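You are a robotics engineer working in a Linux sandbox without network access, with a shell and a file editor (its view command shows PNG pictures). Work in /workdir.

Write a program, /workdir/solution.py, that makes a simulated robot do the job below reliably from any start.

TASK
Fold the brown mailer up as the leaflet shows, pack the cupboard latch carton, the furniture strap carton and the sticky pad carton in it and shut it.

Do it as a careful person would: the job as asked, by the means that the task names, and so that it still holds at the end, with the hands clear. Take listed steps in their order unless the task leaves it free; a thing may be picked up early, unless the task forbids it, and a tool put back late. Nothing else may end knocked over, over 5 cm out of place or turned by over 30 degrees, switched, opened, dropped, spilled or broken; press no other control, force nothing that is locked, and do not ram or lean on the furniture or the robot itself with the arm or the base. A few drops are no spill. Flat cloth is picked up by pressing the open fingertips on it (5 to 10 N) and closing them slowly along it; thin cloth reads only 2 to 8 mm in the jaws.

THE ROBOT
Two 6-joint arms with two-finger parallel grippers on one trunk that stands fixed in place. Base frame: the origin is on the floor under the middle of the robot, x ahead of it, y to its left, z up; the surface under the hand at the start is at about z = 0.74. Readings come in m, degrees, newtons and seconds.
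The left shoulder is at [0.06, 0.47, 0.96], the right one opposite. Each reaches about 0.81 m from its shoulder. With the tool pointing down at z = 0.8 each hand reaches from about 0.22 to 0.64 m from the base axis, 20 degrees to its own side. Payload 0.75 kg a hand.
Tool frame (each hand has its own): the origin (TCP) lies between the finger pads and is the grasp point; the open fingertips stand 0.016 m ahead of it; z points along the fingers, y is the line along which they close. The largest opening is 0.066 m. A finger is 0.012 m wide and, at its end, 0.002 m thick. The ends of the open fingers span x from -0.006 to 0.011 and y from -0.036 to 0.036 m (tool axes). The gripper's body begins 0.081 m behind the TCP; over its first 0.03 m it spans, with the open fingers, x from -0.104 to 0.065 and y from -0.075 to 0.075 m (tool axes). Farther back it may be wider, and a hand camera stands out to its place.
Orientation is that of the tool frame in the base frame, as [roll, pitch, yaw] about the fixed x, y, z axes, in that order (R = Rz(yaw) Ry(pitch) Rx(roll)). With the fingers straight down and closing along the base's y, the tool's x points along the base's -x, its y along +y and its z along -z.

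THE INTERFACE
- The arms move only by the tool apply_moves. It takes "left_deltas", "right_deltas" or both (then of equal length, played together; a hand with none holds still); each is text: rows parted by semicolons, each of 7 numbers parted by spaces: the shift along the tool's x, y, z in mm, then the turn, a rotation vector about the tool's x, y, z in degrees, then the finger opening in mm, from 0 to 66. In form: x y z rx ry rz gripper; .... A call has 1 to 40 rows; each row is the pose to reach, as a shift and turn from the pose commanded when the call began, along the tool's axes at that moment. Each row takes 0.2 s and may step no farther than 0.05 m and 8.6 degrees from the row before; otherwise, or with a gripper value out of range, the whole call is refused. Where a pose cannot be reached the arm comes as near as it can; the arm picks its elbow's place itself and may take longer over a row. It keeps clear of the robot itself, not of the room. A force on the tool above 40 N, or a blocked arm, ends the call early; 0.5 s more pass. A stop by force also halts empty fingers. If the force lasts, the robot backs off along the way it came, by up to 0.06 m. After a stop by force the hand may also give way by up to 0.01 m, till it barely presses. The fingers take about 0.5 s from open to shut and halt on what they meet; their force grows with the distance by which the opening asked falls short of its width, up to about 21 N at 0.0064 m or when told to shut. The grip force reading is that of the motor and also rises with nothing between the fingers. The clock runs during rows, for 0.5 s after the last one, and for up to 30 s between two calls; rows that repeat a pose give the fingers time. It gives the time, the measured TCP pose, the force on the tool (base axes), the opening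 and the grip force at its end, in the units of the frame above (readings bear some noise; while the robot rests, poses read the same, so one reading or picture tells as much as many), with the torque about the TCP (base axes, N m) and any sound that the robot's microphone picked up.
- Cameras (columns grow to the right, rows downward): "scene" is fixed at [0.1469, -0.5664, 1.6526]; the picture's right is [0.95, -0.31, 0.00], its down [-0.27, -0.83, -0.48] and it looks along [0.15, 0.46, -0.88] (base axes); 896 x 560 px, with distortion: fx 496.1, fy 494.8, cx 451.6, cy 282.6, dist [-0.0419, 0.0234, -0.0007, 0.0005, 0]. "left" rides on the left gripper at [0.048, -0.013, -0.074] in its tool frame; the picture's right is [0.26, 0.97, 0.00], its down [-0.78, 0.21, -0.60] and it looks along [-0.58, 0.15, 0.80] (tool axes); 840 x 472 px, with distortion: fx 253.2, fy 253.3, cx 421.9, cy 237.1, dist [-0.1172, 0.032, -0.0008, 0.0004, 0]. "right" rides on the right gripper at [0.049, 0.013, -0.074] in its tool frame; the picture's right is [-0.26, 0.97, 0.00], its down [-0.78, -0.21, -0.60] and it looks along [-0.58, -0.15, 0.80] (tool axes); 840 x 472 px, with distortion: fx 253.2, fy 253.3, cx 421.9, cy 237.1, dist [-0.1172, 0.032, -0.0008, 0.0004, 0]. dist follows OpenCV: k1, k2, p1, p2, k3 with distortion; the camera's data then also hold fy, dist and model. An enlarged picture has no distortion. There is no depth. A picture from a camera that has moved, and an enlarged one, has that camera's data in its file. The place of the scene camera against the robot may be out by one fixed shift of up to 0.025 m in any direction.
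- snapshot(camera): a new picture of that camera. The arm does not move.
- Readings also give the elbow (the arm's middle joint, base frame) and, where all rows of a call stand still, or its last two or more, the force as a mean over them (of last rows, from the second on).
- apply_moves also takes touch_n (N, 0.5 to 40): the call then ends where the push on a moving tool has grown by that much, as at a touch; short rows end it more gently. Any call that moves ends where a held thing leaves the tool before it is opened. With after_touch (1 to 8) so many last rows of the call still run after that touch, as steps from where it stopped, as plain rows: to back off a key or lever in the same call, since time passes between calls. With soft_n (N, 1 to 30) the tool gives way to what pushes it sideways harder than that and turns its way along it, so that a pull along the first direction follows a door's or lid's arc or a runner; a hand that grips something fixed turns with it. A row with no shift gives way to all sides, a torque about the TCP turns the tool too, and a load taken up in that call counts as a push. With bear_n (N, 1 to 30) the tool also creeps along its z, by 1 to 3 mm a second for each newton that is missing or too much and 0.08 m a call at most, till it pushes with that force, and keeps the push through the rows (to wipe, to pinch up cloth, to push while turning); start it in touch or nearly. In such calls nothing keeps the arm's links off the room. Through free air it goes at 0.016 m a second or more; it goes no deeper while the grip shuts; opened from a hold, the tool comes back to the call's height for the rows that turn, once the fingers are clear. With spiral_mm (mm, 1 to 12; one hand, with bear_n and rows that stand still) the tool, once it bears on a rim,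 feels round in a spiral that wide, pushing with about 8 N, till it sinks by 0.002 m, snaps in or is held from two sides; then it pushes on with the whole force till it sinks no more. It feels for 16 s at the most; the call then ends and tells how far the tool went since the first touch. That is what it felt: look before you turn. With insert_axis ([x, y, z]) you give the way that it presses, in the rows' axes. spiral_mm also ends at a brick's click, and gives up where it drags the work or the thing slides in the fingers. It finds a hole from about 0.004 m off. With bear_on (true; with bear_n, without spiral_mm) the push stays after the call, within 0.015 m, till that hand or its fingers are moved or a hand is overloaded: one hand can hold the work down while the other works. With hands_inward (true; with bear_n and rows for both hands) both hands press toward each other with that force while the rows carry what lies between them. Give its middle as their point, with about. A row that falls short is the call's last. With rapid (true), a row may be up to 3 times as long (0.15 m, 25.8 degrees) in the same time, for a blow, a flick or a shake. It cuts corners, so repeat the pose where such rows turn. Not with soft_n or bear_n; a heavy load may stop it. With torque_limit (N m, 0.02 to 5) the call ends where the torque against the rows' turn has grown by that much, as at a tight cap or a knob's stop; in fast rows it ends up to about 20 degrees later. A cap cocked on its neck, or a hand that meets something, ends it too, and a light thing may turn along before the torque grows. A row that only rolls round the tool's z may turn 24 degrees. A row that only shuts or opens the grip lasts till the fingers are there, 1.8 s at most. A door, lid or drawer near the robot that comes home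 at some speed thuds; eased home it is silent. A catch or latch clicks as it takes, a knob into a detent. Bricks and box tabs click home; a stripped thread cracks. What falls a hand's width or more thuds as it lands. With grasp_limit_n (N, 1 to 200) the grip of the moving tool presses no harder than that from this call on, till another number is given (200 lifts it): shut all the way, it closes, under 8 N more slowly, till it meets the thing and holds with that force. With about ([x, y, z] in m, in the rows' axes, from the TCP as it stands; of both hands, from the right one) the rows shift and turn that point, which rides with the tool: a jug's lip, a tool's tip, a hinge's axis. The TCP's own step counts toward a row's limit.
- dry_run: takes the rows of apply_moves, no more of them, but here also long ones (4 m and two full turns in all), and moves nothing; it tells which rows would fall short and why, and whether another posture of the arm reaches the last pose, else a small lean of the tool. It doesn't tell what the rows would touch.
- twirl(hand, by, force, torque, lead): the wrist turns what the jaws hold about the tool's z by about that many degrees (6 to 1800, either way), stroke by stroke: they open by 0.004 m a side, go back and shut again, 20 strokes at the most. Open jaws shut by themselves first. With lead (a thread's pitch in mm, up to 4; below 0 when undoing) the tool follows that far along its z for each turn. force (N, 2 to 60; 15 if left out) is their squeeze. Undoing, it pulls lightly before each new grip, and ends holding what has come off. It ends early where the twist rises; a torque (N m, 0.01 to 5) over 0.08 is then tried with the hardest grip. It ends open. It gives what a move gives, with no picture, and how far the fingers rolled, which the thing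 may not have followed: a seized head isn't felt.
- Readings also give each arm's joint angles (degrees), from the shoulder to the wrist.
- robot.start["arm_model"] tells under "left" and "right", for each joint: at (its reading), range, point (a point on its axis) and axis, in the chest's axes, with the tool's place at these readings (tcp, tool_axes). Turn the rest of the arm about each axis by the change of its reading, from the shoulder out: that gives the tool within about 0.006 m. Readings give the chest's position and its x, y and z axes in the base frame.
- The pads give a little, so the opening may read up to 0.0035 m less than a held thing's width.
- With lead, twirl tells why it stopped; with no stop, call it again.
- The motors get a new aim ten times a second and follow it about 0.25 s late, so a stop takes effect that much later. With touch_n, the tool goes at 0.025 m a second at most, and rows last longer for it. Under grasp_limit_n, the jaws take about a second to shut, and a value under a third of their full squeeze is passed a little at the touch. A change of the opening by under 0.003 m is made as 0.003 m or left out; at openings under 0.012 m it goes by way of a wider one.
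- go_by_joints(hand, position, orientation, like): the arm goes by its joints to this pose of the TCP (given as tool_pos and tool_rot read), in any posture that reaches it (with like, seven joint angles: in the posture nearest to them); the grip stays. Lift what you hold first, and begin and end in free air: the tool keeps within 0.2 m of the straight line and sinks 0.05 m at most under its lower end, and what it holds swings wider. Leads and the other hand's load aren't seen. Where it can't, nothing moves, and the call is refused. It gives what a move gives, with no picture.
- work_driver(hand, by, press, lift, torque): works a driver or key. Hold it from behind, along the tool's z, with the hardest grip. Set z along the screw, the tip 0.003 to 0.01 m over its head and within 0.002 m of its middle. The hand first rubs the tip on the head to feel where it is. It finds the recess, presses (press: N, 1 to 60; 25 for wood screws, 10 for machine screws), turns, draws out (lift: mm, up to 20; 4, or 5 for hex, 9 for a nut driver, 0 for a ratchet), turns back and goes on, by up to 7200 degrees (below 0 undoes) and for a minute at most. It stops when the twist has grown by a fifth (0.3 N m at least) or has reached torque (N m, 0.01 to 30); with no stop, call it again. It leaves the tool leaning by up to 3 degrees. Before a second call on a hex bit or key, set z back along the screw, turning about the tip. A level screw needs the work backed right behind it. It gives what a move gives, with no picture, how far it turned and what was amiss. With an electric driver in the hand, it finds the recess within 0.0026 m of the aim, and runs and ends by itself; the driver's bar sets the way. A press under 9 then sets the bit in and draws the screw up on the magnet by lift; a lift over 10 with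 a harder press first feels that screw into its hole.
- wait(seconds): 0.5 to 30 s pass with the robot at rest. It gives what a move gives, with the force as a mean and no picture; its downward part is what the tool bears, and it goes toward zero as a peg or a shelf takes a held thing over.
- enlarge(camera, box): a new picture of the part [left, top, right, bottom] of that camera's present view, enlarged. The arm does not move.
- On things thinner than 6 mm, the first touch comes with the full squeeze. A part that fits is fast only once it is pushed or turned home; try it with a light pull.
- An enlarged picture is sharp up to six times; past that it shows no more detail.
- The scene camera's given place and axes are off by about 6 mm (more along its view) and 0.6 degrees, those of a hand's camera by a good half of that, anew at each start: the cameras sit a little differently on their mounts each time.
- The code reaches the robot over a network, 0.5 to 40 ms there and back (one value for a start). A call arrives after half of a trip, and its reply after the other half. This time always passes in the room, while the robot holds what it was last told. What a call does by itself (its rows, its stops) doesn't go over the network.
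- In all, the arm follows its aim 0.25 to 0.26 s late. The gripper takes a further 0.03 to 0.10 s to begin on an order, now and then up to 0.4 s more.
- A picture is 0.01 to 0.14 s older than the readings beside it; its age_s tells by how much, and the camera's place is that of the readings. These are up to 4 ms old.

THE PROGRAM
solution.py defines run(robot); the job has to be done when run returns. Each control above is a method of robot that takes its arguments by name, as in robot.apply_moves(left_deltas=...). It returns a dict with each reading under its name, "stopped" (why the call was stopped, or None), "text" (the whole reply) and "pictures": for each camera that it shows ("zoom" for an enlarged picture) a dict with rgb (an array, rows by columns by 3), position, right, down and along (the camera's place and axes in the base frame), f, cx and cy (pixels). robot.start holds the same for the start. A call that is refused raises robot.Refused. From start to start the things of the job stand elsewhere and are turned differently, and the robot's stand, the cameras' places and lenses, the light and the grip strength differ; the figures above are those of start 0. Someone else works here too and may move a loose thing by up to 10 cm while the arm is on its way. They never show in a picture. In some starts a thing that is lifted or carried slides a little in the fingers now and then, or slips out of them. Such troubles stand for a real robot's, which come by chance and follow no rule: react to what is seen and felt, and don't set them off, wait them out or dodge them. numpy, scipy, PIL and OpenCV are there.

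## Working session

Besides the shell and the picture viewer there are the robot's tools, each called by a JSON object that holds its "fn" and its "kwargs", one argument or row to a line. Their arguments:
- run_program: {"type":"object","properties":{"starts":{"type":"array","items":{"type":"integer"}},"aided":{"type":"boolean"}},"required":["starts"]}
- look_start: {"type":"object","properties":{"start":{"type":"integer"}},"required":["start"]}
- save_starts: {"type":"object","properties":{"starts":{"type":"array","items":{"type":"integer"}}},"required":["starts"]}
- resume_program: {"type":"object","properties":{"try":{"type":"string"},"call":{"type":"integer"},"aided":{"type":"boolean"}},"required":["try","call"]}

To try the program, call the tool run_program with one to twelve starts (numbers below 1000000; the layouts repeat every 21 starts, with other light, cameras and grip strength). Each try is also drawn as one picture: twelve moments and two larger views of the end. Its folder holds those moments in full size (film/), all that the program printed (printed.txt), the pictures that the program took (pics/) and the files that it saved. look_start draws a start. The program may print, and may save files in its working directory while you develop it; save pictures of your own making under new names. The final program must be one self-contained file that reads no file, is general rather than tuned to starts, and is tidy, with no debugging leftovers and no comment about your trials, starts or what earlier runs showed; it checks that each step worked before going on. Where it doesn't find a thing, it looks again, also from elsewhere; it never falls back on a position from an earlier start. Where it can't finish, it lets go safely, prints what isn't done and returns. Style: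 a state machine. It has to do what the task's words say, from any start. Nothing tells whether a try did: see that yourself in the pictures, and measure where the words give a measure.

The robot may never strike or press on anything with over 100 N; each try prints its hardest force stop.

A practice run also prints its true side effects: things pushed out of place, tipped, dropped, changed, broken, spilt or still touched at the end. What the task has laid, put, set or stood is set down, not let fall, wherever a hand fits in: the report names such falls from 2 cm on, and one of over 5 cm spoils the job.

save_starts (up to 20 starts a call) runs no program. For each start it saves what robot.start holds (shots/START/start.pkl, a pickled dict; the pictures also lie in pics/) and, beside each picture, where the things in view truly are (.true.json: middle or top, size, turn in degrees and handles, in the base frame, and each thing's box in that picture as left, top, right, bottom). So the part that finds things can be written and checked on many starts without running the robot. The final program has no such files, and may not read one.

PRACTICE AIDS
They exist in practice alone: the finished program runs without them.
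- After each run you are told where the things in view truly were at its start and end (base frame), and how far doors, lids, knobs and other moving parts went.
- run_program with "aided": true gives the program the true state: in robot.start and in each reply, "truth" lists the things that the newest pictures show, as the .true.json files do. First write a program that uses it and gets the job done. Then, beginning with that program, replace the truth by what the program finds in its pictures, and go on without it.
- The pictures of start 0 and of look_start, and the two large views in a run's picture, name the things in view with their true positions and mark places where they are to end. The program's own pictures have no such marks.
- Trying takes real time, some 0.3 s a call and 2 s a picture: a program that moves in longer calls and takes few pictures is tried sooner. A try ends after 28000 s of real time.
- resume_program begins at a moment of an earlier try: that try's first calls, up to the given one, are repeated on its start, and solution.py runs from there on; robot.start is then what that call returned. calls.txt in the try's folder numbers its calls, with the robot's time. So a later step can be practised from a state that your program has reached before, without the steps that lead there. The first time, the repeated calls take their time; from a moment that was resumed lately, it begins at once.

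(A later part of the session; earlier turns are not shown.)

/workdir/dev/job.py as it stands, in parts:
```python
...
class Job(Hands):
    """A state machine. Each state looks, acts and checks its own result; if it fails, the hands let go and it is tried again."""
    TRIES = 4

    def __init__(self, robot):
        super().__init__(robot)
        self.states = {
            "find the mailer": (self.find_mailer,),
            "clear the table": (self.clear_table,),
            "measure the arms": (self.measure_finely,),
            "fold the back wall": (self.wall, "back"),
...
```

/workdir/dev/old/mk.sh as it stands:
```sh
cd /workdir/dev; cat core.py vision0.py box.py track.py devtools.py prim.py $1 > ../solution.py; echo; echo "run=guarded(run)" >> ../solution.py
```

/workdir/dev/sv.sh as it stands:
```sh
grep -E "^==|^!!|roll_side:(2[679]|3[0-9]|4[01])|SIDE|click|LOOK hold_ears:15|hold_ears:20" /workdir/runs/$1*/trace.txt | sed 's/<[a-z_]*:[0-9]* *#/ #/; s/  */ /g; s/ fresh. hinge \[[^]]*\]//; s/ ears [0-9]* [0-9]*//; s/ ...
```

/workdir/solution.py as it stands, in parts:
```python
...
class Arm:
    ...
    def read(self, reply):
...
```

```bash
cd /workdir/dev && awk '/== shut/{n++} n>=1' /workdir/runs/070_start54/trace.txt | grep "LOOK\|close_lid:2\|close_lid:1[89]\|!!\|==" | cut -c1-170 | sed 's/<[a-z_]*:[0-9]* *#/ #/; s/  */ /g'; grep -h "LOOK shut:1[5-9]" /workdir/runs/0{67,69,70}_start*/trace.txt | cut -c1-150 | sed 's/  */ /g; s/ LOOK shut:[0-9]* //'; cat track.py | sed -n 1,195p
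```

```text
== shut the lid ck15_631.pkl t1023 real1070
 LOOK shut:5 p143 [342.9 -4.6] -0.0 501/704 499/704 | dB -6.1 0.4 -0.0 z0 t0 llw=91(90) rlw=90(90) (1s)
 LOOK hold_top:6<shut:8 p145 [342.7 -3.2] -0.1 442/590 442/590 | dB -6.3 1.8 -0.1 z0 t0 (1s)
 LOOK shut:12 p147 [341.8 -3.3] 0.5 231/364 226/352 | dB -6.2 1.7 0.5 z0 t0 lid=41(40) tf=65(66) (1s)
 close_lid:18 #655 l tip [-18.9 20.5 103.6] err [ 0.2 0.5 -0.2] F [-1 -4 0] w41.3
 close_lid:19 #656 l tip [-25.5 20.7 87. ] err [ 0.4 0.7 -1.7] F [-1 -3 3] w44.2
 close_lid:20 #657 l tip [-46.2 21.3 91.6] err [ 0.4 1.3 -2.1] F [ 0 -1 -3] w62.4
 close_lid:24 #658 l tip [-58. 23.9 61.4] err [ 2.9 3.9 -2.5] F [ 2 -1 5] w62.7
 close_lid:25 #659 l tip [-57.9 24. 60.9] err [ 3. 4. -1.6] F [-2 4 18] w63.0
 close_lid:26 #660 l tip [-60.7 20.7 113.1] err [ 0.1 0.7 -0.9] F [ 1 0 -3] w62.4
 LOOK shut:18 p149 [341.8 -2.9] 0.0 288/384 287/383 | dB -6.2 2.1 0.0 z0 t0 lid=87(91) (2s)
!! the tuck flap stands at 63 degrees
== shut the lid ck15_674.pkl t1108 real1153
 LOOK shut:3 p152 [341.8 -2.9] -0.0 281/660 175/465 212/405 289/378 278/661 182/461 209/404 288/376 | dB -6.2 2.1 -0.0 z0 t0 lid=87(91) tf=64(88) (4s)
 LOOK hold_top:6<shut:8 p154 [342.3 -2.7] 0.1 259/344 259/344 | dB -5.7 2.3 0.1 z0 t0 tf=64(88) (0s)
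 close_lid:22 #690 l tip [-57.6 21.8 110.5] err [-2.4 1.8 -7.7] F [-3 5 0] w63.0
 close_lid:24 #691 l tip [-59.7 24.7 61.2] err [ 1.1 4.7 -2.8] F [-4 7 17] w63.0
 close_lid:25 #692 l tip [-60. 24.6 61. ] err [ 0.8 4.6 -1.4] F [-4 6 21] w63.4
 close_lid:26 #693 l tip [-60.4 21.8 109.2] err [ 0.5 1.8 -4.7] F [ 0 -1 -4] w63.0
 LOOK shut:18 p156 [341.6 -2.5] -0.2 287/365 304/399 | dB -6.4 2.5 -0.2 z0 t0 lid=87(91) tf=90(88) (2s)
== end t1156 real1192
p138 [342.9 -5.5] -0.2 278/330 281/340 | dB -4.1 1.5 -0.2 z0 t0 (2s)
p140 [338.9 -2. ] 0.1 302/341 302/341 | dB -5.1 4.0 0.1 z0 t0 (2s)
p147 [339.2 -1.6] 0.1 303/340 303/340 | lid=87(92) tf=101(88) (2s)
p154 [339.7 -4.3] -0.5 300/344 300/344 | lid=87(91) tf=107(88) (2s)
p147 [344. -2.] 0.1 305/356 284/311 | dB 7.0 -1.0 0.1 z0 t0 (2s)
p154 [344.1 -2.7] 0.1 306/346 305/346 | dB 7.1 -1.7 0.1 z0 t0 (2s)
p153 [336.6 -0. ] 0.4 285/340 289/344 | dB -4.4 1.0 0.4 z0 t0 lid=87(91) lfe=96(90) (2s)
p139 [338.6 -0.2] 0.6 281/340 284/344 | dB -5.4 1.8 0.6 z0 t0 (2s)
p140 [341.9 -5.6] -1.4 304/344 305/344 | dB -2.1 2.4 -0.4 z0 t0 lid=87(91) (1s)
p141 [334.1 -3.9] -1.5 299/343 299/343 | dB -10.9 1.1 0.5 z0 t0 lid=87(91) lfe=96(90) (1s)
p140 [337.6 3.4] 0.9 290/343 293/345 | dB -3.4 2.4 -0.1 z0 t0 lid=87(91) (1s)
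p138 [340.6 -1.3] 1.1 294/358 294/358 | dB -2.4 3.7 0.1 z0 t0 lid=87(91) (1s)
p142 [341.7 4.7] 2.2 295/351 294/347 | dB 4.7 2.7 0.2 z0 t0 lid=87(91) (1s)
p142 [338.3 -3.8] -0.5 293/370 292/370 | dB -5.7 3.2 0.5 z0 t0 (2s)
p146 [340. -0.6] 0.4 298/346 297/346 | dB -3.0 1.4 0.4 z0 t0 (2s)
p156 [336.7 1.2] 1.5 306/391 305/389 | dB -3.3 -3.8 -0.5 z0 t0 (2s)
p149 [341.8 -2.9] 0.0 288/384 287/383 | dB -6.2 2.1 0.0 z0 t0 lid=87(91) (2s)
p156 [341.6 -2.5] -0.2 287/365 304/399 | dB -6.4 2.5 -0.2 z0 t0 lid=87(91) tf=90(88) (2s)
p144 [340.5 -1.2] 0.3 291/363 287/358 | dB 1.5 1.8 0.3 z0 t0 lid=87(91) (2s)
p139 [339. 0.4] -0.3 282/331 283/331 | dB -0.0 2.4 -0.3 z0 t0 (2s)


# ---------------------------------------------------------------- following the mailer in pictures

PANEL_NAMES = list(PANELS)
CREASE_NAMES = list(CREASES)
BROWN = (0.15, 0.19)


def depth_in(corners, points):
    """How deep the points lie inside a convex, clockwise polygon."""
    inward = unit(np.roll(corners, -1, 0) - corners) @ [[0, -1], [1, 0]]
    return (points @ inward.T - np.sum(corners * inward, 1)).min(-1)


def hangs_on(name, crease):
    return name == crease or (name != "base" and hangs_on(CREASES[name][0], crease))


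def mailer_edges():
    """Points on the cut edges and on both sides of each crease: place, direction, way out, panel and crease (-1 for a cut)."""
    points, along, outward = (a[:, :2] for a in BLANK_EDGES)
    panel = np.argmax([depth_in(PANELS[name], points - 1.5 * outward) for name in PANEL_NAMES], 0)
    parts = [(points, along, outward, panel, np.full(len(points), -1))]
    for index, (name, (parent, at, out)) in enumerate(CREASES.items()):
        ends = PANELS[name][np.abs((PANELS[name] - at) @ out) < 0.1]
        points, along = along_edges(ends, 4.0)
        for owner, sign in ((parent, 1), (name, -1)):
            parts.append((points, along, np.tile(vec(*out) * sign, (len(points), 1)),
                          np.full(len(points), PANEL_NAMES.index(owner)), np.full(len(points), index)))
    return [np.concatenate(p) for p in zip(*parts)]


EDGE_POINT, EDGE_ALONG, EDGE_OUT, EDGE_PANEL, EDGE_CREASE = mailer_edges()
MOVES_WITH = {crease: np.array([hangs_on(name, crease) for name in PANEL_NAMES]) for crease in CREASES}


def hues(view):
    """How red and how yellow each pixel is, whatever its brightness."""
    soft = cv2.GaussianBlur(np.log(view.smooth + 4), (0, 0), 1.0)
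    return soft[..., :2] - soft[..., 1:]


def card_hue(views, box):
    """The hue that the flat blank has in one camera's views."""
    inner = box.pose([(*(corner + 2 * corners.mean(0)) / 3, CARD) for corners in PANELS.values() for corner in corners])
    seen = [sample(hues(view), view.pixels(inner))[view.shows(inner)] for view in views]
    return np.median(np.vstack([BROWN, *seen]), 0)


class Sight:
    """A view prepared for finding the edges of card of a known hue; card in the shade of other card is redder and yellower."""
    DIRECTIONS = 16

    def __init__(self, view, hue):
        self.view, self.shade = view, np.log(view.smooth[..., :2] + 4).mean(-1)
        red, yellow = np.moveaxis(hues(view) - hue, -1, 0)
        stray = np.abs(red - 0.55 * np.maximum(yellow, 0))
        self.card = np.float32(np.clip((yellow + 0.08) / 0.04, 0, 1) * np.clip((0.11 - stray) / 0.04, 0, 1) * (yellow < 0.55))
        self.distance = self.edge_distances()

    def edge_distances(self):
        """For each direction, the distance to the nearest edge that has card behind it."""
        dx, dy = (cv2.Sobel(self.shade, cv2.CV_32F, *order) / 8 for order in ((1, 0), (0, 1)))
        rows, columns = np.nonzero(cv2.Canny(np.int16(dx * 10000), np.int16(dy * 10000), 250, 450, L2gradient=True))
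        pixels, normals = np.c_[columns, rows], unit(np.c_[dx[rows, columns], dy[rows, columns]])
        maps = np.ones((self.DIRECTIONS, *self.shade.shape), np.uint8)
        for out in (normals, -normals) if len(rows) else ():
            backed = self.card[tuple(np.clip(np.int32(pixels - 3 * out + 0.5), 0, np.array(self.shade.shape[::-1]) - 1).T[::-1])] > 0.5
            direction = atan2(out[:, 1], out[:, 0]) * self.DIRECTIONS / 360
            for nearby in (np.floor(direction), np.ceil(direction)):
                maps[nearby[backed].astype(int) % self.DIRECTIONS, rows[backed], columns[backed]] = 0
        return np.array([cv2.distanceTransform(m, cv2.DIST_L2, 3) for m in maps])

    def edges(self, box):
        """The mailer's edge points that this view should show: points, directions, ways out and their indices."""
        poses = [box.panel(name) for name in PANEL_NAMES]
        R, p = np.array([q.R for q in poses])[EDGE_PANEL], np.array([q.p for q in poses])[EDGE_PANEL]
        eye = self.view.pose.p
        above = np.sum((eye - p) * R[:, :, 2], 1) > CARD / 2
        points, along, out = (np.einsum("nij,nj->ni", R[:, :, :2], flat) for flat in (EDGE_POINT, EDGE_ALONG, EDGE_OUT))
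        points = points + p + R[:, :, 2] * (CARD * above)[:, None]
        bent = np.array([abs(box.angles[name]) > 35 for name in CREASE_NAMES] + [True])[EDGE_CREASE]
        facing = np.abs(np.sum(unit(points - eye) * R[:, :, 2], 1)) > 0.15
        index = np.flatnonzero(bent & facing & self.view.shows(points) & self.view.shows(points + 2 * out))
        covered, backed = np.zeros(len(index), bool), np.zeros(len(index), bool)
        for k, (name, pose) in enumerate(zip(PANEL_NAMES, poses)):
            local = pose.inverse()
            start = local(eye)
            for reach in (-2.5, 2.5):
                rays = local(points[index] + reach * out[index]) - start
                t = (CARD / 2 - start[2]) / np.where(np.abs(rays[:, 2]) < 1e-6, 1e-6, rays[:, 2])
                hit = (EDGE_PANEL[index] != k) & (t > 0) & (depth_in(PANELS[name], start[:2] + rays[:, :2] * t[:, None]) > 0)
                covered |= hit & (t < 1) & ((reach < 0) | (t < 0.96))
                backed |= hit & (reach > 0)
        index = index[~covered & ~(backed & (EDGE_CREASE[index] >= 0))]
        return points[index], along[index], out[index], index

    def closeness(self, points, along, out, blur):
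        """How near each point lies to a like edge of the picture, from 0 to 1; `blur` is in millimetres."""
        pixels, normals = self.view.normals(points.reshape(-1, 3), along.reshape(-1, 3), out.reshape(-1, 3))
        direction = np.int32(np.round(atan2(normals[:, 1], normals[:, 0]) * self.DIRECTIONS / 360)) % self.DIRECTIONS
        column, row = np.int32(np.clip(pixels + 0.5, 0, np.array(self.shade.shape[::-1]) - 1)).T
        scale = np.maximum(blur * self.view.focal[0] / np.linalg.norm(points.reshape(-1, 3) - self.view.pose.p, axis=1), 1.5)
        return (np.exp(-0.5 * (self.distance[direction, row, column] / scale) ** 2) * self.view.inside(pixels)).reshape(points.shape[:-1])

    def steps(self, pixels, normals, radius):
        """Where along each normal the card most likely ends, and how clearly."""
        s = np.arange(-radius - 3, radius + 3.01, 0.5)
        line = pixels[:, None] + normals[:, None] * s[:, None]
        shade, card = sample(self.shade, line), sample(self.card, line)
        drop = shade[:, 3:-9] - shade[:, 9:-3]
        strength, s = np.where(drop > 0, drop, -0.6 * drop) * card[:, :-12], s[6:-6]
        k = np.clip(np.argmax(np.sqrt(strength) * np.exp(-0.7 * (s / radius) ** 2), 1), 1, len(s) - 2)
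        before, peak, after = (strength[np.arange(len(k)), k + i] for i in (-1, 0, 1))
        return s[k] + 0.25 * np.clip((before - after) / np.minimum(before - 2 * peak + after, -1e-6), -2, 2), peak


def seek_base(sights, box, reach, swivel):
    """The best place of the whole mailer on a grid around the one supposed."""
    step = max(reach / 6, 1.5)
    shifts = np.array([(a, b, 0) for a in np.arange(-6, 7) for b in np.arange(-6, 7) if a * a + b * b < 42]) * step
    turns = np.linspace(-swivel, swivel, 2 * int(np.ceil(2.2 * swivel / step)) + 1)
    score = np.zeros((len(turns), len(shifts)))
    for sight in sights:
        points, along, out, index = (a[::2] for a in sight.edges(box))
        for k, angle in enumerate(turns if len(index) else ()):
            R = rot_z(angle)
            moved = (points - box.pose.p) @ R.T + box.pose.p + shifts[:, None]
            score[k] += sight.closeness(moved, *(np.broadcast_to(v @ R.T, moved.shape) for v in (along, out)), 0.7 * step).sum(1)
    k, j = np.unravel_index(np.argmax(score * (1 - 0.05 * np.sum(shifts ** 2, 1) / (6 * step) ** 2)), score.shape)
    return Mailer(box.pose.nudged(np.r_[shifts[j], 0, 0, turns[k]]), box.angles)


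def seek_angle(sights, box, crease, span):
    """The angle of one crease, within `span` of the one supposed, at which most edges are met."""
    def score(angle):
        total = -0.01 * abs(angle - box.angles[crease])
        for sight in sights:
            points, along, out, index = sight.edges(box.bent({crease: angle}))
            if len(index):
                total += np.sum(sight.closeness(points, along, out, 2.0) - 0.3)
        return total

    return box.bent({crease: max(box.angles[crease] + np.linspace(-span, span, 2 * int(span / 3) + 1), key=score)})


def refine(sights, box, loose, sure=(6, 6, 3)):
    """Fits the base's place and the creases in `loose` (name: spread) to the edges; each camera may be a little off.
    Gives the mailer, and how many edge points were met out of how many."""
    names = list(loose)
    spread = np.r_[sure, [loose[name] for name in names], np.tile([0.4] * 3 + [0.15] * 3, len(sights))]
    x, first, yaw = np.zeros(len(spread)), 3 + len(names), box.pose.yaw

    def model():
        return Mailer(on_table(*(box.pose.p[:2] + x[:2]), yaw + x[2]), box.angles | {n: box.angles[n] + d for n, d in zip(names, x[3:])})

    for radius in (7, 5, 3, 2.5, 2.5):
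        now, rows, offsets, clear = model(), [], [], []
        for k, sight in enumerate(sights):
            points, along, out, index = sight.edges(now)
            if not len(index):
                continue
            own, view = slice(first + 6 * k, first + 6 * k + 6), sight.view
            camera = view.pose.nudged(x[own])
            pixels, normals = view.normals(points, along, out, camera)
            gain = np.stack([np.sum((view.pixels(points + 0.05 * e, camera) - pixels) * normals, 1) / 0.05 for e in np.eye(3)], 1)
            J = np.zeros((len(index), len(x)))
            J[:, :2], J[:, 2] = gain[:, :2], np.radians(np.cross(points - now.pose.p, gain)[:, 2])
            for j, name in enumerate(names):
                pivot, axis = now.hinge(name)
                J[:, 3 + j] = np.radians(np.cross(points - pivot, gain) @ axis) * MOVES_WITH[name][EDGE_PANEL[index]]
            J[:, own] = -np.c_[gain, np.radians(np.cross(points - camera.p, gain))]
            offset, strength = sight.steps(pixels, normals, radius)
            rows, offsets, clear = rows + [J], offsets + [offset], clear + [strength > 0.08]
        if not rows:
            return box, 0, 0
        J, offsets, clear = (np.concatenate(a) for a in (rows, offsets, clear))
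        step, rest, _ = robust_step(J[clear], offsets[clear], max(0.8, radius / 4), np.diag(1 / spread ** 2), x)
        x += step
    return model(), int((np.abs(rest) < 1.3).sum()), len(clear)


def fit_mailer(sights, box, reach, seek, loose):
    """Seeks the mailer's place, then the creases in `seek` (name: span), and refines all of them."""
    while reach >= 4:
        box, reach = seek_base(sights, box, reach, min(reach / 3, 24)), reach / 4 if reach > 24 else 0
    for name, span in seek.items():
        box = seek_angle(sights, box, name, span)
    return refine(sights, box, dict.fromkeys(seek, 5) | loose)


def blank_from(view, box):
    """Like camera_over_blank, for a blank that may lie some way off."""
    return camera_over_blank(view, box.pose) or camera_over_blank(view, seek_base([Sight(view, card_hue([view], box))], box, 60, 10).pose)
```

```bash
cd /workdir/dev && sed -i 's/^    TRIES = 4$/    TRIES = 5/' job.py && cat mk.sh && sh mk.sh final && cd .. && wc solution.py && python3 - <<'EOF'
import ast,re,collections
s=open('/workdir/solution.py').read(); t=ast.parse(s)
words=collections.Counter(re.findall(r'[A-Za-z_][A-Za-z_0-9]*',s))
defs=[n.name for n in ast.walk(t) if isinstance(n,(ast.FunctionDef,ast.ClassDef))]+[x.id for n in t.body if isinstance(n,ast.Assign) for tg in n.targets for x in ast.walk(tg) if isinstance(x,ast.Name)]+[a.asname or a.name for n in t.body if isinstance(n,(ast.Import,ast.ImportFrom)) for a in n.names]
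print('unused:',[d for d in defs if words[d]<2])
print('longest line',max(map(len,s.splitlines())))
print([l for l in s.splitlines() if re.search(r'truth|open\(|pickle|TODO|debug|start [0-9]|trial',l)])
EOF
head -20 solution.py; grep -n "#" solution.py | cut -c1-150
```

```text
# mk.sh [final] | mk.sh '{"stop":3}'
cd /workdir/dev; cat core.py vision0.py box.py track.py find.py job.py > clean.py
if [ "$1" = final ]; then cp clean.py ../solution.py; else cat clean.py harness.py > ../solution.py; echo "${1:-{\}}" > cfg.json; fi
python3 -m py_compile ../solution.py && cat cfg.json
{"tries":3}
 1872 12066 98189 solution.py
unused: ['__mul__', '__call__']
longest line 159
[]
import collections
import copy
import itertools
import re

import numpy as np
import cv2
from scipy.optimize import least_squares
from scipy.spatial import cKDTree
from scipy.spatial.transform import Rotation

# Lengths are in millimetres and angles in degrees throughout.

# ---------------------------------------------------------------- geometry

X, Y, Z = np.eye(3)
TABLE = 740.0


def vec(*a):
12:# Lengths are in millimetres and angles in degrees throughout.
14:# ---------------------------------------------------------------- geometry
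117:# ---------------------------------------------------------------- arms
373:# ---------------------------------------------------------------- pictures
498:# ---------------------------------------------------------------- hand cameras against the fingers
531:# ---------------------------------------------------------------- the flat blank
582:# ---------------------------------------------------------------- the mailer
584:# Each flap: the panel that it hangs on, a point of its crease and the way it points in the flat blank.
648:# ---------------------------------------------------------------- following the mailer in pictures
843:# ---------------------------------------------------------------- finding things on the table
866:# Each carton: its size, and the range of hue and the least saturation of its print.
944:# ---------------------------------------------------------------- plans
946:# Where the mailer's base is put: while it is flat, while its walls are folded, and while its lid is worked on.
950:# Poses of the left hand (x, y, z, yaw and leans); the right hand mirrors them.
961:# While a wall swings up by its ear: the wall's angle, the ear's angle, and how far the hand rises above the ear's crease.
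966:# The angles of a side's three creases: rolled in, sprung out again, raised and flat.
969:# Corners of the gripper's rail, camera and counterweight, from the fingertips.
1022:# ---------------------------------------------------------------- skills
1035:    # ---- moving
1087:    # ---- seeing
1162:    # ---- holding and moving the mailer
1277:    # ---- folding
1533:    # ---- cartons
1658:# ---------------------------------------------------------------- the job
1720:    # ---- states
```

{"fn": "run_program", "kwargs": {
  "starts": [20,110,118,113,116,123]
}}

```text
start 20: the program ran to its end; ended at 1012 s after 623 calls; force stops 0; side effects: none; picture: runs/071_start20/film.png
truly, at the start (base frame, m): brown mailer middle [0.359, -0.053, 0.741], turned -128.0 degrees; cupboard latch carton middle [0.315, 0.31, 0.748], turned -165.0 degrees; brown mailer inside top [0.362, -0.055, 0.743], turned -128.0 degrees; furniture strap carton middle [0.273, -0.369, 0.748], turned 87.0 degrees; sticky pad carton middle [0.38, -0.28, 0.748], turned 122.0 degrees; brown mailer right lid wing middle [0.435, -0.248, 0.741], turned to 0.0 degrees (shut 90.0, open 0.0); brown mailer right back ear middle [0.359, -0.199, 0.741], turned to 0.0 degrees (shut 90.0, open 0.0); brown mailer front wall middle [0.287, 0.003, 0.741], turned to 0.0 degrees (shut 90.0, open 0.0); brown mailer left front ear middle [0.358, 0.093, 0.741], turned to -0.0 degrees (shut 90.0, open 0.0); brown mailer tuck flap middle [0.569, -0.216, 0.741], turned to -0.0 degrees (shut 90.0, open 0.0); brown mailer lid middle [0.501, -0.163, 0.741], turned to -0.0 degrees (shut 90.0, open 0.0); brown mailer right inner wall middle [0.234, -0.214, 0.741], turned to 0.0 degrees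 (shut 90.0, open 0.0); brown mailer left outer wall middle [0.437, 0.048, 0.741], turned to -0.0 degrees (shut 90.0, open 0.0); brown mailer right wall top middle [0.257, -0.184, 0.741], turned to 0.0 degrees (shut 90.0, open 0.0); brown mailer right front ear middle [0.217, -0.089, 0.741], turned to -0.0 degrees (shut 90.0, open 0.0); brown mailer left wall top middle [0.46, 0.078, 0.741], turned to 0.0 degrees (shut 90.0, open 0.0)
truly, at the end (base frame, m): brown mailer right wall top middle [0.344, -0.089, 0.81], turned to 93.3 degrees (shut 90.0, open 0.0); brown mailer left wall top middle [0.342, 0.092, 0.81], turned to 93.1 degrees (shut 90.0, open 0.0); brown mailer right outer wall middle [0.344, -0.092, 0.776], turned to 89.6 degrees (shut 90.0, open 0.0); brown mailer left outer wall middle [0.342, 0.095, 0.776], turned to 89.6 degrees (shut 90.0, open 0.0); brown mailer right lid wing middle [0.346, -0.08, 0.783], turned to 90.1 degrees (shut 90.0, open 0.0); brown mailer right inner wall middle [0.344, -0.085, 0.776], turned to 86.1 degrees (shut 90.0, open 0.0); brown mailer left lid wing middle [0.344, 0.084, 0.783], turned to 90.0 degrees (shut 90.0, open 0.0); brown mailer left inner wall middle [0.342, 0.088, 0.776], turned to 86.3 degrees (shut 90.0, open 0.0); brown mailer lid middle [0.343, 0.002, 0.808], turned to 91.4 degrees (shut 90.0, open 0.0); brown mailer front wall middle [0.286, 0.001, 0.776], turned to 89.4 degrees (shut 90.0, open 0.0); brown mailer back wall middle [0.399, 0.002, 0.776], turned to 91.0 degrees (shut 90.0, open 0.0)
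truly, parts that move: brown mailer right lid wing turns from 90 (shut) to 0 (open) degrees: 0 at the start, 0 to 172 on the way, 90.1 at the end; brown mailer right back ear turns from 90 (shut) to 0 (open) degrees: 0 at the start, -11.7 to 172 on the way, 89.5 at the end; brown mailer front wall turns from 90 (shut) to 0 (open) degrees: 0 at the start, 0 to 146 on the way, 89.4 at the end; brown mailer left front ear turns from 90 (shut) to 0 (open) degrees: -0 at the start, -52.2 to 172 on the way, 89.5 at the end; brown mailer tuck flap turns from 90 (shut) to 0 (open) degrees: -0 at the start, -0 to 129.5 on the way, 88.3 at the end; brown mailer lid turns from 90 (shut) to 0 (open) degrees: -0 at the start, -80.2 to 91.5 on the way, 91.4 at the end; brown mailer right inner wall turns from 90 (shut) to 0 (open) degrees: 0 at the start, 0 to 108.9 on the way, 86.1 at the end; brown mailer left outer wall turns from 90 (shut) to 0 (open) degrees: -0 at the start, -1.7 to 90.9 on the way, 89.6 at the end
the mailer is folded, packed and shut

start 110: the program ran to its end; ended at 1112 s after 713 calls; force stops 1, the hardest at 40 N; side effects: none; picture: runs/071_start110/film.png
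truly, at the start (base frame, m): brown mailer middle [0.313, 0.041, 0.741], turned -128.0 degrees; cupboard latch carton middle [0.341, 0.345, 0.748], turned -118.0 degrees; brown mailer inside top [0.316, 0.039, 0.743], turned -128.0 degrees; furniture strap carton middle [0.294, -0.305, 0.748], turned 155.0 degrees; sticky pad carton middle [0.515, -0.247, 0.748], turned -71.0 degrees; brown mailer right lid wing middle [0.388, -0.155, 0.741], turned to 0.0 degrees (shut 90.0, open 0.0); brown mailer right back ear middle [0.312, -0.105, 0.741], turned to 0.0 degrees (shut 90.0, open 0.0); brown mailer lid middle [0.455, -0.07, 0.741], turned to -0.0 degrees (shut 90.0, open 0.0); brown mailer left outer wall middle [0.392, 0.142, 0.741], turned to -0.0 degrees (shut 90.0, open 0.0); brown mailer left front ear middle [0.314, 0.187, 0.741], turned to -0.0 degrees (shut 90.0, open 0.0); brown mailer front wall middle [0.242, 0.097, 0.741], turned to 0.0 degrees (shut 90.0, open 0.0); brown mailer tuck flap middle [0.522, -0.123, 0.741], turned to -0.0 degrees (shut 90.0, open 0.0); brown mailer left wall top middle [0.416, 0.172, 0.741], turned to 0.0 degrees (shut 90.0, open 0.0); brown mailer left back ear middle [0.455, 0.076, 0.741], turned to 0.0 degrees (shut 90.0, open 0.0); brown mailer back wall middle [0.385, -0.015, 0.741], turned to -0.0 degrees (shut 90.0, open 0.0); brown mailer right wall top middle [0.21, -0.089, 0.741], turned to 0.0 degrees (shut 90.0, open 0.0)
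truly, at the end (base frame, m): brown mailer right wall top middle [0.337, -0.093, 0.81], turned to 91.8 degrees (shut 90.0, open 0.0); brown mailer left wall top middle [0.337, 0.088, 0.81], turned to 93.6 degrees (shut 90.0, open 0.0); brown mailer right outer wall middle [0.337, -0.096, 0.776], turned to 89.6 degrees (shut 90.0, open 0.0); brown mailer left outer wall middle [0.337, 0.091, 0.776], turned to 89.6 degrees (shut 90.0, open 0.0); brown mailer right lid wing middle [0.339, -0.085, 0.783], turned to 89.8 degrees (shut 90.0, open 0.0); brown mailer right inner wall middle [0.337, -0.089, 0.776], turned to 87.6 degrees (shut 90.0, open 0.0); brown mailer left lid wing middle [0.339, 0.079, 0.783], turned to 89.6 degrees (shut 90.0, open 0.0); brown mailer left inner wall middle [0.337, 0.084, 0.776], turned to 85.8 degrees (shut 90.0, open 0.0); brown mailer lid middle [0.337, -0.003, 0.808], turned to 91.3 degrees (shut 90.0, open 0.0); brown mailer front wall middle [0.28, -0.003, 0.776], turned to 89.3 degrees (shut 90.0, open 0.0); brown mailer back wall middle [0.393, -0.003, 0.776], turned to 91.1 degrees (shut 90.0, open 0.0)
truly, parts that move: brown mailer right lid wing turns from 90 (shut) to 0 (open) degrees: 0 at the start, 0 to 172 on the way, 89.8 at the end; brown mailer right back ear turns from 90 (shut) to 0 (open) degrees: 0 at the start, -11.5 to 172 on the way, 89.5 at the end; brown mailer lid turns from 90 (shut) to 0 (open) degrees: -0 at the start, -80.6 to 91.4 on the way, 91.3 at the end; brown mailer left outer wall turns from 90 (shut) to 0 (open) degrees: -0 at the start, -0.1 to 90.5 on the way, 89.6 at the end; brown mailer left front ear turns from 90 (shut) to 0 (open) degrees: -0 at the start, -51.7 to 172 on the way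, 89.5 at the end; brown mailer front wall turns from 90 (shut) to 0 (open) degrees: 0 at the start, 0 to 146.4 on the way, 89.3 at the end; brown mailer tuck flap turns from 90 (shut) to 0 (open) degrees: -0 at the start, -1 to 128.2 on the way, 88.4 at the end; brown mailer left wall top turns from 90 (shut) to 0 (open) degrees: 0 at the start, -0.7 to 100.1 on the way, 93.6 at the end
fold the left side: the left outer wall stands at 4 degrees
fold the left side: a move ended early: stopped in row 5 (left hand): the force on the tool passed its limit at 40 N (the readings are from after the stop); the commanded pose is now the measured one
the mailer is folded, packed and shut

start 118: the program ran to its end; ended at 1051 s after 662 calls; force stops 0; side effects: none; picture: runs/071_start118/film.png
truly, at the start (base frame, m): brown mailer middle [0.324, 0.098, 0.741], turned -116.0 degrees; cupboard latch carton middle [0.242, 0.402, 0.748], turned -126.0 degrees; brown mailer inside top [0.328, 0.096, 0.743], turned -116.0 degrees; furniture strap carton middle [0.257, -0.316, 0.748], turned -113.0 degrees; sticky pad carton middle [0.52, -0.302, 0.748], turned -136.0 degrees; brown mailer left outer wall middle [0.381, 0.213, 0.741], turned to -0.0 degrees (shut 90.0, open 0.0); brown mailer left wall top middle [0.397, 0.247, 0.741], turned to 0.0 degrees (shut 90.0, open 0.0); brown mailer left back ear middle [0.455, 0.162, 0.741], turned to 0.0 degrees (shut 90.0, open 0.0); brown mailer left front ear middle [0.294, 0.241, 0.741], turned to -0.0 degrees (shut 90.0, open 0.0); brown mailer left inner wall middle [0.413, 0.281, 0.741], turned to 0.0 degrees (shut 90.0, open 0.0); brown mailer right inner wall middle [0.235, -0.084, 0.741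], turned to 0.0 degrees (shut 90.0, open 0.0); brown mailer right wall top middle [0.252, -0.051, 0.741], turned to 0.0 degrees (shut 90.0, open 0.0); brown mailer back wall middle [0.406, 0.058, 0.741], turned to -0.0 degrees (shut 90.0, open 0.0); brown mailer right outer wall middle [0.268, -0.017, 0.741], turned to -0.0 degrees (shut 90.0, open 0.0); brown mailer front wall middle [0.243, 0.138, 0.741], turned to 0.0 degrees (shut 90.0, open 0.0); brown mailer right back ear middle [0.354, -0.045, 0.741], turned to 0.0 degrees (shut 90.0, open 0.0)
truly, at the end (base frame, m): brown mailer right wall top middle [0.334, -0.096, 0.81], turned to 93.1 degrees (shut 90.0, open 0.0); brown mailer left wall top middle [0.334, 0.085, 0.81], turned to 93.2 degrees (shut 90.0, open 0.0); brown mailer right outer wall middle [0.334, -0.099, 0.776], turned to 89.6 degrees (shut 90.0, open 0.0); brown mailer left outer wall middle [0.334, 0.088, 0.776], turned to 89.6 degrees (shut 90.0, open 0.0); brown mailer right lid wing middle [0.336, -0.088, 0.783], turned to 89.6 degrees (shut 90.0, open 0.0); brown mailer right inner wall middle [0.334, -0.092, 0.776], turned to 86.3 degrees (shut 90.0, open 0.0); brown mailer left lid wing middle [0.336, 0.077, 0.783], turned to 89.6 degrees (shut 90.0, open 0.0); brown mailer left inner wall middle [0.334, 0.081, 0.776], turned to 86.2 degrees (shut 90.0, open 0.0); brown mailer lid middle [0.335, -0.006, 0.808], turned to 91.3 degrees (shut 90.0, open 0.0); brown mailer front wall middle [0.277, -0.006, 0.776], turned to 89.3 degrees (shut 90.0, open 0.0); brown mailer back wall middle [0.39, -0.006, 0.776], turned to 91.1 degrees (shut 90.0, open 0.0)
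truly, parts that move: brown mailer left outer wall turns from 90 (shut) to 0 (open) degrees: -0 at the start, -0.3 to 90.4 on the way, 89.6 at the end; brown mailer left wall top turns from 90 (shut) to 0 (open) degrees: 0 at the start, -0.6 to 100.5 on the way, 93.2 at the end; brown mailer left back ear turns from 90 (shut) to 0 (open) degrees: 0 at the start, -63.2 to 172 on the way, 89.5 at the end; brown mailer left front ear turns from 90 (shut) to 0 (open) degrees: -0 at the start, -53 to 172 on the way, 89.5 at the end; brown mailer left inner wall turns from 90 (shut) to 0 (open) degrees: 0 at the start, -0.4 to 100.4 on the way, 86.2 at the end; brown mailer right inner wall turns from 90 (shut) to 0 (open) degrees: 0 at the start, 0 to 106.1 on the way, 86.3 at the end; brown mailer right wall top turns from 90 (shut) to 0 (open) degrees: 0 at the start, -0.2 to 98.7 on the way, 93.1 at the end; brown mailer back wall turns from 90 (shut) to 0 (open) degrees: -0 at the start, -0 to 144.2 on the way, 91.1 at the end
fold the left side: the left inner wall did not come up
the mailer is folded, packed and shut

start 113: the program ran to its end; ended at 1031 s after 649 calls; force stops 0; side effects: none; picture: runs/071_start113/film.png
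truly, at the start (base frame, m): brown mailer middle [0.311, 0.05, 0.741], turned -85.0 degrees; cupboard latch carton middle [0.454, 0.399, 0.748], turned -115.0 degrees; brown mailer inside top [0.315, 0.051, 0.743], turned -85.0 degrees; furniture strap carton middle [0.259, -0.317, 0.748], turned 28.0 degrees; sticky pad carton middle [0.483, -0.25, 0.748], turned -148.0 degrees; brown mailer left back ear middle [0.391, 0.172, 0.741], turned to 0.0 degrees (shut 90.0, open 0.0); brown mailer left outer wall middle [0.301, 0.178, 0.741], turned to -0.0 degrees (shut 90.0, open 0.0); brown mailer left wall top middle [0.298, 0.216, 0.741], turned to 0.0 degrees (shut 90.0, open 0.0); brown mailer left lid wing middle [0.482, 0.172, 0.741], turned to 0.0 degrees (shut 90.0, open 0.0); brown mailer back wall middle [0.402, 0.058, 0.741], turned to -0.0 degrees (shut 90.0, open 0.0); brown mailer left inner wall middle [0.295, 0.253, 0.741], turned to 0.0 degrees (shut 90.0, open 0.0); brown mailer lid middle [0.491, 0.065, 0.741], turned to -0.0 degrees (shut 90.0, open 0.0); brown mailer left front ear middle [0.212, 0.158, 0.741], turned to -0.0 degrees (shut 90.0, open 0.0); brown mailer right wall top middle [0.325, -0.115, 0.741], turned to 0.0 degrees (shut 90.0, open 0.0); brown mailer right outer wall middle [0.322, -0.077, 0.741], turned to -0.0 degrees (shut 90.0, open 0.0); brown mailer right front ear middle [0.231, -0.072, 0.741], turned to -0.0 degrees (shut 90.0, open 0.0)
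truly, at the end (base frame, m): brown mailer right wall top middle [0.342, -0.085, 0.81], turned to 92.2 degrees (shut 90.0, open 0.0); brown mailer left wall top middle [0.337, 0.095, 0.81], turned to 92.9 degrees (shut 90.0, open 0.0); brown mailer right outer wall middle [0.342, -0.089, 0.776], turned to 89.6 degrees (shut 90.0, open 0.0); brown mailer left outer wall middle [0.337, 0.098, 0.776], turned to 89.6 degrees (shut 90.0, open 0.0); brown mailer right lid wing middle [0.343, -0.077, 0.783], turned to 90.1 degrees (shut 90.0, open 0.0); brown mailer right inner wall middle [0.342, -0.081, 0.776], turned to 87.2 degrees (shut 90.0, open 0.0); brown mailer left lid wing middle [0.339, 0.087, 0.783], turned to 90.0 degrees (shut 90.0, open 0.0); brown mailer left inner wall middle [0.337, 0.091, 0.776], turned to 86.5 degrees (shut 90.0, open 0.0); brown mailer lid middle [0.34, 0.005, 0.808], turned to 91.3 degrees (shut 90.0, open 0.0); brown mailer front wall middle [0.283, 0.003, 0.776], turned to 89.3 degrees (shut 90.0, open 0.0); brown mailer back wall middle [0.395, 0.006, 0.776], turned to 91.1 degrees (shut 90.0, open 0.0)
truly, parts that move: brown mailer left back ear turns from 90 (shut) to 0 (open) degrees: 0 at the start, -61.4 to 172 on the way, 89.5 at the end; brown mailer left outer wall turns from 90 (shut) to 0 (open) degrees: -0 at the start, -0 to 90.4 on the way, 89.6 at the end; brown mailer left wall top turns from 90 (shut) to 0 (open) degrees: 0 at the start, -0.2 to 99.8 on the way, 92.9 at the end; brown mailer left lid wing turns from 90 (shut) to 0 (open) degrees: 0 at the start, -5.5 to 172 on the way, 90 at the end; brown mailer back wall turns from 90 (shut) to 0 (open) degrees: -0 at the start, -0 to 142.9 on the way, 91.1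 at the end; brown mailer left inner wall turns from 90 (shut) to 0 (open) degrees: 0 at the start, 0 to 104.4 on the way, 86.5 at the end; brown mailer lid turns from 90 (shut) to 0 (open) degrees: -0 at the start, -78.2 to 91.4 on the way, 91.3 at the end; brown mailer left front ear turns from 90 (shut) to 0 (open) degrees: -0 at the start, -50.2 to 172 on the way, 89.5 at the end
pack the furniture strap carton: a move ended early: stopped in row 3 (right hand): the held thing left the tool; the commanded pose is now the measured one
letting go: the right hand does not hold the furniture strap carton
the mailer is folded, packed and shut

start 116: the program ran to its end; ended at 1102 s after 685 calls; force stops 0; side effects: none; picture: runs/071_start116/film.png
truly, at the start (base frame, m): brown mailer middle [0.251, 0.015, 0.741], turned -69.0 degrees; cupboard latch carton middle [0.46, 0.358, 0.748], turned 158.0 degrees; brown mailer inside top [0.255, 0.017, 0.743], turned -69.0 degrees; furniture strap carton middle [0.441, -0.231, 0.748], turned 2.0 degrees; sticky pad carton middle [0.332, -0.33, 0.748], turned 31.0 degrees; brown mailer back wall middle [0.337, 0.048, 0.741], turned to -0.0 degrees (shut 90.0, open 0.0); brown mailer lid middle [0.42, 0.079, 0.741], turned to -0.0 degrees (shut 90.0, open 0.0); brown mailer left back ear middle [0.295, 0.155, 0.741], turned to 0.0 degrees (shut 90.0, open 0.0); brown mailer left lid wing middle [0.382, 0.18, 0.741], turned to 0.0 degrees (shut 90.0, open 0.0); brown mailer right inner wall middle [0.323, -0.175, 0.741], turned to 0.0 degrees (shut 90.0, open 0.0); brown mailer left outer wall middle [0.206, 0.135, 0.741], turned to -0.0 degrees (shut 90.0, open 0.0); brown mailer right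 wall top middle [0.31, -0.14, 0.741], turned to 0.0 degrees (shut 90.0, open 0.0); brown mailer right back ear middle [0.376, -0.061, 0.741], turned to 0.0 degrees (shut 90.0, open 0.0); brown mailer right lid wing middle [0.458, -0.022, 0.741], turned to 0.0 degrees (shut 90.0, open 0.0); brown mailer tuck flap middle [0.5, 0.109, 0.741], turned to -0.0 degrees (shut 90.0, open 0.0); brown mailer left wall top middle [0.193, 0.171, 0.741], turned to 0.0 degrees (shut 90.0, open 0.0)
truly, at the end (base frame, m): brown mailer right wall top middle [0.347, -0.091, 0.81], turned to 93.4 degrees (shut 90.0, open 0.0); brown mailer left wall top middle [0.349, 0.09, 0.81], turned to 93.1 degrees (shut 90.0, open 0.0); brown mailer right outer wall middle [0.347, -0.094, 0.776], turned to 89.6 degrees (shut 90.0, open 0.0); brown mailer left outer wall middle [0.349, 0.093, 0.776], turned to 89.6 degrees (shut 90.0, open 0.0); brown mailer right lid wing middle [0.348, -0.083, 0.783], turned to 90.0 degrees (shut 90.0, open 0.0); brown mailer right inner wall middle [0.347, -0.087, 0.776], turned to 86.0 degrees (shut 90.0, open 0.0); brown mailer left lid wing middle [0.35, 0.082, 0.783], turned to 89.6 degrees (shut 90.0, open 0.0); brown mailer left inner wall middle [0.349, 0.086, 0.776], turned to 86.3 degrees (shut 90.0, open 0.0); brown mailer lid middle [0.348, -0.001, 0.808], turned to 91.4 degrees (shut 90.0, open 0.0); brown mailer front wall middle [0.291, 0.0, 0.776], turned to 89.4 degrees (shut 90.0, open 0.0); brown mailer back wall middle [0.404, -0.001, 0.776], turned to 90.9 degrees (shut 90.0, open 0.0)
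truly, parts that move: brown mailer back wall turns from 90 (shut) to 0 (open) degrees: -0 at the start, -0 to 144.1 on the way, 90.9 at the end; brown mailer lid turns from 90 (shut) to 0 (open) degrees: -0 at the start, -80.1 to 91.5 on the way, 91.4 at the end; brown mailer left back ear turns from 90 (shut) to 0 (open) degrees: 0 at the start, -61.9 to 172 on the way, 89.5 at the end; brown mailer left lid wing turns from 90 (shut) to 0 (open) degrees: 0 at the start, -6.1 to 172 on the way, 89.6 at the end; brown mailer right inner wall turns from 90 (shut) to 0 (open) degrees: 0 at the start, 0 to 100.6 on the way, 86 at the end; brown mailer left outer wall turns from 90 (shut) to 0 (open) degrees: -0 at the start, -0 to 90.4 on the way, 89.6 at the end; brown mailer right wall top turns from 90 (shut) to 0 (open) degrees: 0 at the start, -0.2 to 100.6 on the way, 93.4 at the end; brown mailer right back ear turns from 90 (shut) to 0 (open) degrees: 0 at the start, -11.8 to 172 on the way, 89.5 at the end
fold the back wall: the left back ear did not come up
shut the lid: the tuck flap stands at 61 degrees
the mailer is folded, packed and shut

start 123: the program ran to its end; ended at 978 s after 602 calls; force stops 0; side effects: none; picture: runs/071_start123/film.png
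truly, at the start (base frame, m): brown mailer middle [0.294, 0.024, 0.741], turned -80.0 degrees; cupboard latch carton middle [0.302, 0.382, 0.748], turned -118.0 degrees; brown mailer inside top [0.298, 0.025, 0.743], turned -80.0 degrees; furniture strap carton middle [0.252, -0.408, 0.748], turned -127.0 degrees; sticky pad carton middle [0.496, -0.275, 0.748], turned -67.0 degrees; brown mailer right inner wall middle [0.328, -0.176, 0.741], turned to 0.0 degrees (shut 90.0, open 0.0); brown mailer right wall top middle [0.321, -0.139, 0.741], turned to 0.0 degrees (shut 90.0, open 0.0); brown mailer left back ear middle [0.363, 0.153, 0.741], turned to 0.0 degrees (shut 90.0, open 0.0); brown mailer left outer wall middle [0.273, 0.15, 0.741], turned to -0.0 degrees (shut 90.0, open 0.0); brown mailer right outer wall middle [0.315, -0.102, 0.741], turned to -0.0 degrees (shut 90.0, open 0.0); brown mailer right back ear middle [0.401, -0.074, 0.741], turned to 0.0 degrees (shut 90.0, open 0.0); brown mailer back wall middle [0.384, 0.039, 0.741], turned to -0.0 degrees (shut 90.0, open 0.0); brown mailer left wall top middle [0.266, 0.188, 0.741], turned to 0.0 degrees (shut 90.0, open 0.0); brown mailer left lid wing middle [0.454, 0.16, 0.741], turned to 0.0 degrees (shut 90.0, open 0.0); brown mailer left inner wall middle [0.26, 0.225, 0.741], turned to 0.0 degrees (shut 90.0, open 0.0); brown mailer left front ear middle [0.186, 0.123, 0.741], turned to -0.0 degrees (shut 90.0, open 0.0)
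truly, at the end (base frame, m): brown mailer right wall top middle [0.343, -0.099, 0.81], turned to 92.6 degrees (shut 90.0, open 0.0); brown mailer left wall top middle [0.349, 0.081, 0.81], turned to 93.0 degrees (shut 90.0, open 0.0); brown mailer right outer wall middle [0.343, -0.103, 0.776], turned to 89.6 degrees (shut 90.0, open 0.0); brown mailer left outer wall middle [0.349, 0.084, 0.776], turned to 89.6 degrees (shut 90.0, open 0.0); brown mailer right lid wing middle [0.345, -0.091, 0.783], turned to 89.8 degrees (shut 90.0, open 0.0); brown mailer left lid wing middle [0.35, 0.073, 0.783], turned to 89.6 degrees (shut 90.0, open 0.0); brown mailer right inner wall middle [0.343, -0.095, 0.776], turned to 86.8 degrees (shut 90.0, open 0.0); brown mailer left inner wall middle [0.349, 0.077, 0.776], turned to 86.4 degrees (shut 90.0, open 0.0); brown mailer lid middle [0.346, -0.009, 0.808], turned to 91.3 degrees (shut 90.0, open 0.0); brown mailer front wall middle [0.289, -0.007, 0.776], turned to 89.3 degrees (shut 90.0, open 0.0); brown mailer tuck flap middle [0.292, -0.007, 0.775], turned to 88.4 degrees (shut 90.0, open 0.0); brown mailer back wall middle [0.402, -0.011, 0.776], turned to 91.1 degrees (shut 90.0, open 0.0)
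truly, parts that move: brown mailer right inner wall turns from 90 (shut) to 0 (open) degrees: 0 at the start, 0 to 107.5 on the way, 86.8 at the end; brown mailer right wall top turns from 90 (shut) to 0 (open) degrees: 0 at the start, -1 to 99.2 on the way, 92.6 at the end; brown mailer left back ear turns from 90 (shut) to 0 (open) degrees: 0 at the start, -62 to 172 on the way, 89.5 at the end; brown mailer left outer wall turns from 90 (shut) to 0 (open) degrees: -0 at the start, -0 to 90.4 on the way, 89.6 at the end; brown mailer right outer wall turns from 90 (shut) to 0 (open) degrees: -0 at the start, -4.1 to 90.4 on the way, 89.6 at the end; brown mailer right back ear turns from 90 (shut) to 0 (open) degrees: 0 at the start, -11.4 to 172 on the way, 89.5 at the end; brown mailer back wall turns from 90 (shut) to 0 (open) degrees: -0 at the start, -0 to 143.7 on the way, 91.1 at the end; brown mailer left wall top turns from 90 (shut) to 0 (open) degrees: 0 at the start, -0.2 to 100.8 on the way, 93 at the end
the mailer is folded, packed and shut
```

```bash
cd /workdir/runs && ls 071_start20 071_start20/film; ls 071_start20/pics | tail -22 | tr '\n' ' '; tail -3 071_start20/calls.txt | cut -c1-200
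```

```text
071_start20:
calls.txt
film
film.png
pics
printed.txt
solution.py

071_start20/film:
00_0s.png
01_37s.png
02_76s.png
03_111s.png
04_163s.png
05_229s.png
06_362s.png
07_497s.png
08_648s.png
09_760s.png
10_895s.png
11_1012s.png
628_left.json 628_left.png 629_right.json 629_right.png 641_right.json 641_right.png 644_left.json 644_left.png 645_right.json 645_right.png 649_left.json 649_left.png 650_right.json 650_right.png 661_left.json 661_left.png 662_right.json 662_right.png 678_left.json 678_left.png 679_right.json 679_right.png 621 1011.6 s wait
622 1011.6 s snapshot
623 1011.7 s snapshot
```

View /workdir/runs/071_start20/film.png

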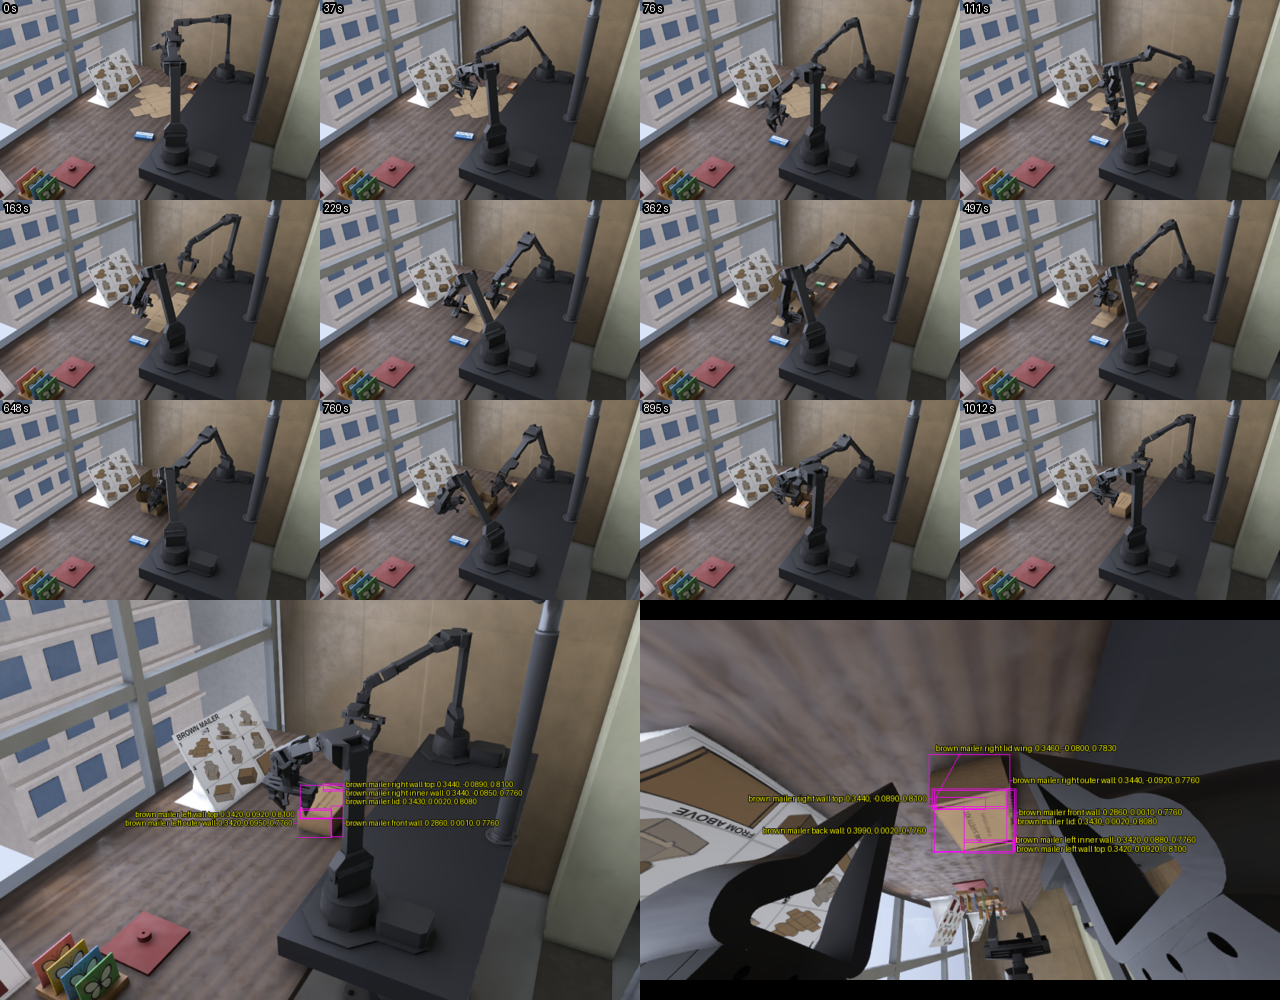

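```bash
cd /workdir/dev && cat > ends.py <<'EOF'
import sys,glob,cv2,numpy as np,os
rows=[]
for r in sorted(glob.glob('/workdir/runs/%s_start*'%sys.argv[1])):
    P=sorted(glob.glob(r+'/pics/*.png'),key=lambda f:int(os.path.basename(f).split('_')[0])); n=[int(os.path.basename(f).split('_')[0]) for f in P]
    lone=[f for i,f in enumerate(P) if 'right' in f and n[i]-1 not in n]
    ims=[cv2.resize(cv2.imread(lone[-1])[0:400,170:670],(325,260))]+[cv2.resize(cv2.imread(f)[130:350,283:558],(325,260)) for f in P[-2:]]
    row=np.hstack(ims); cv2.putText(row,r.split('start')[-1],(5,22),0,.8,(0,255,255),2); rows.append(row)
while len(rows)%2: rows.append(rows[0]*0)
cv2.imwrite('/workdir/v/ends.png',np.vstack([np.hstack(rows[i:i+2]) for i in range(0,len(rows),2)]))
EOF
python3 ends.py 071
```

```text
(no output)
```

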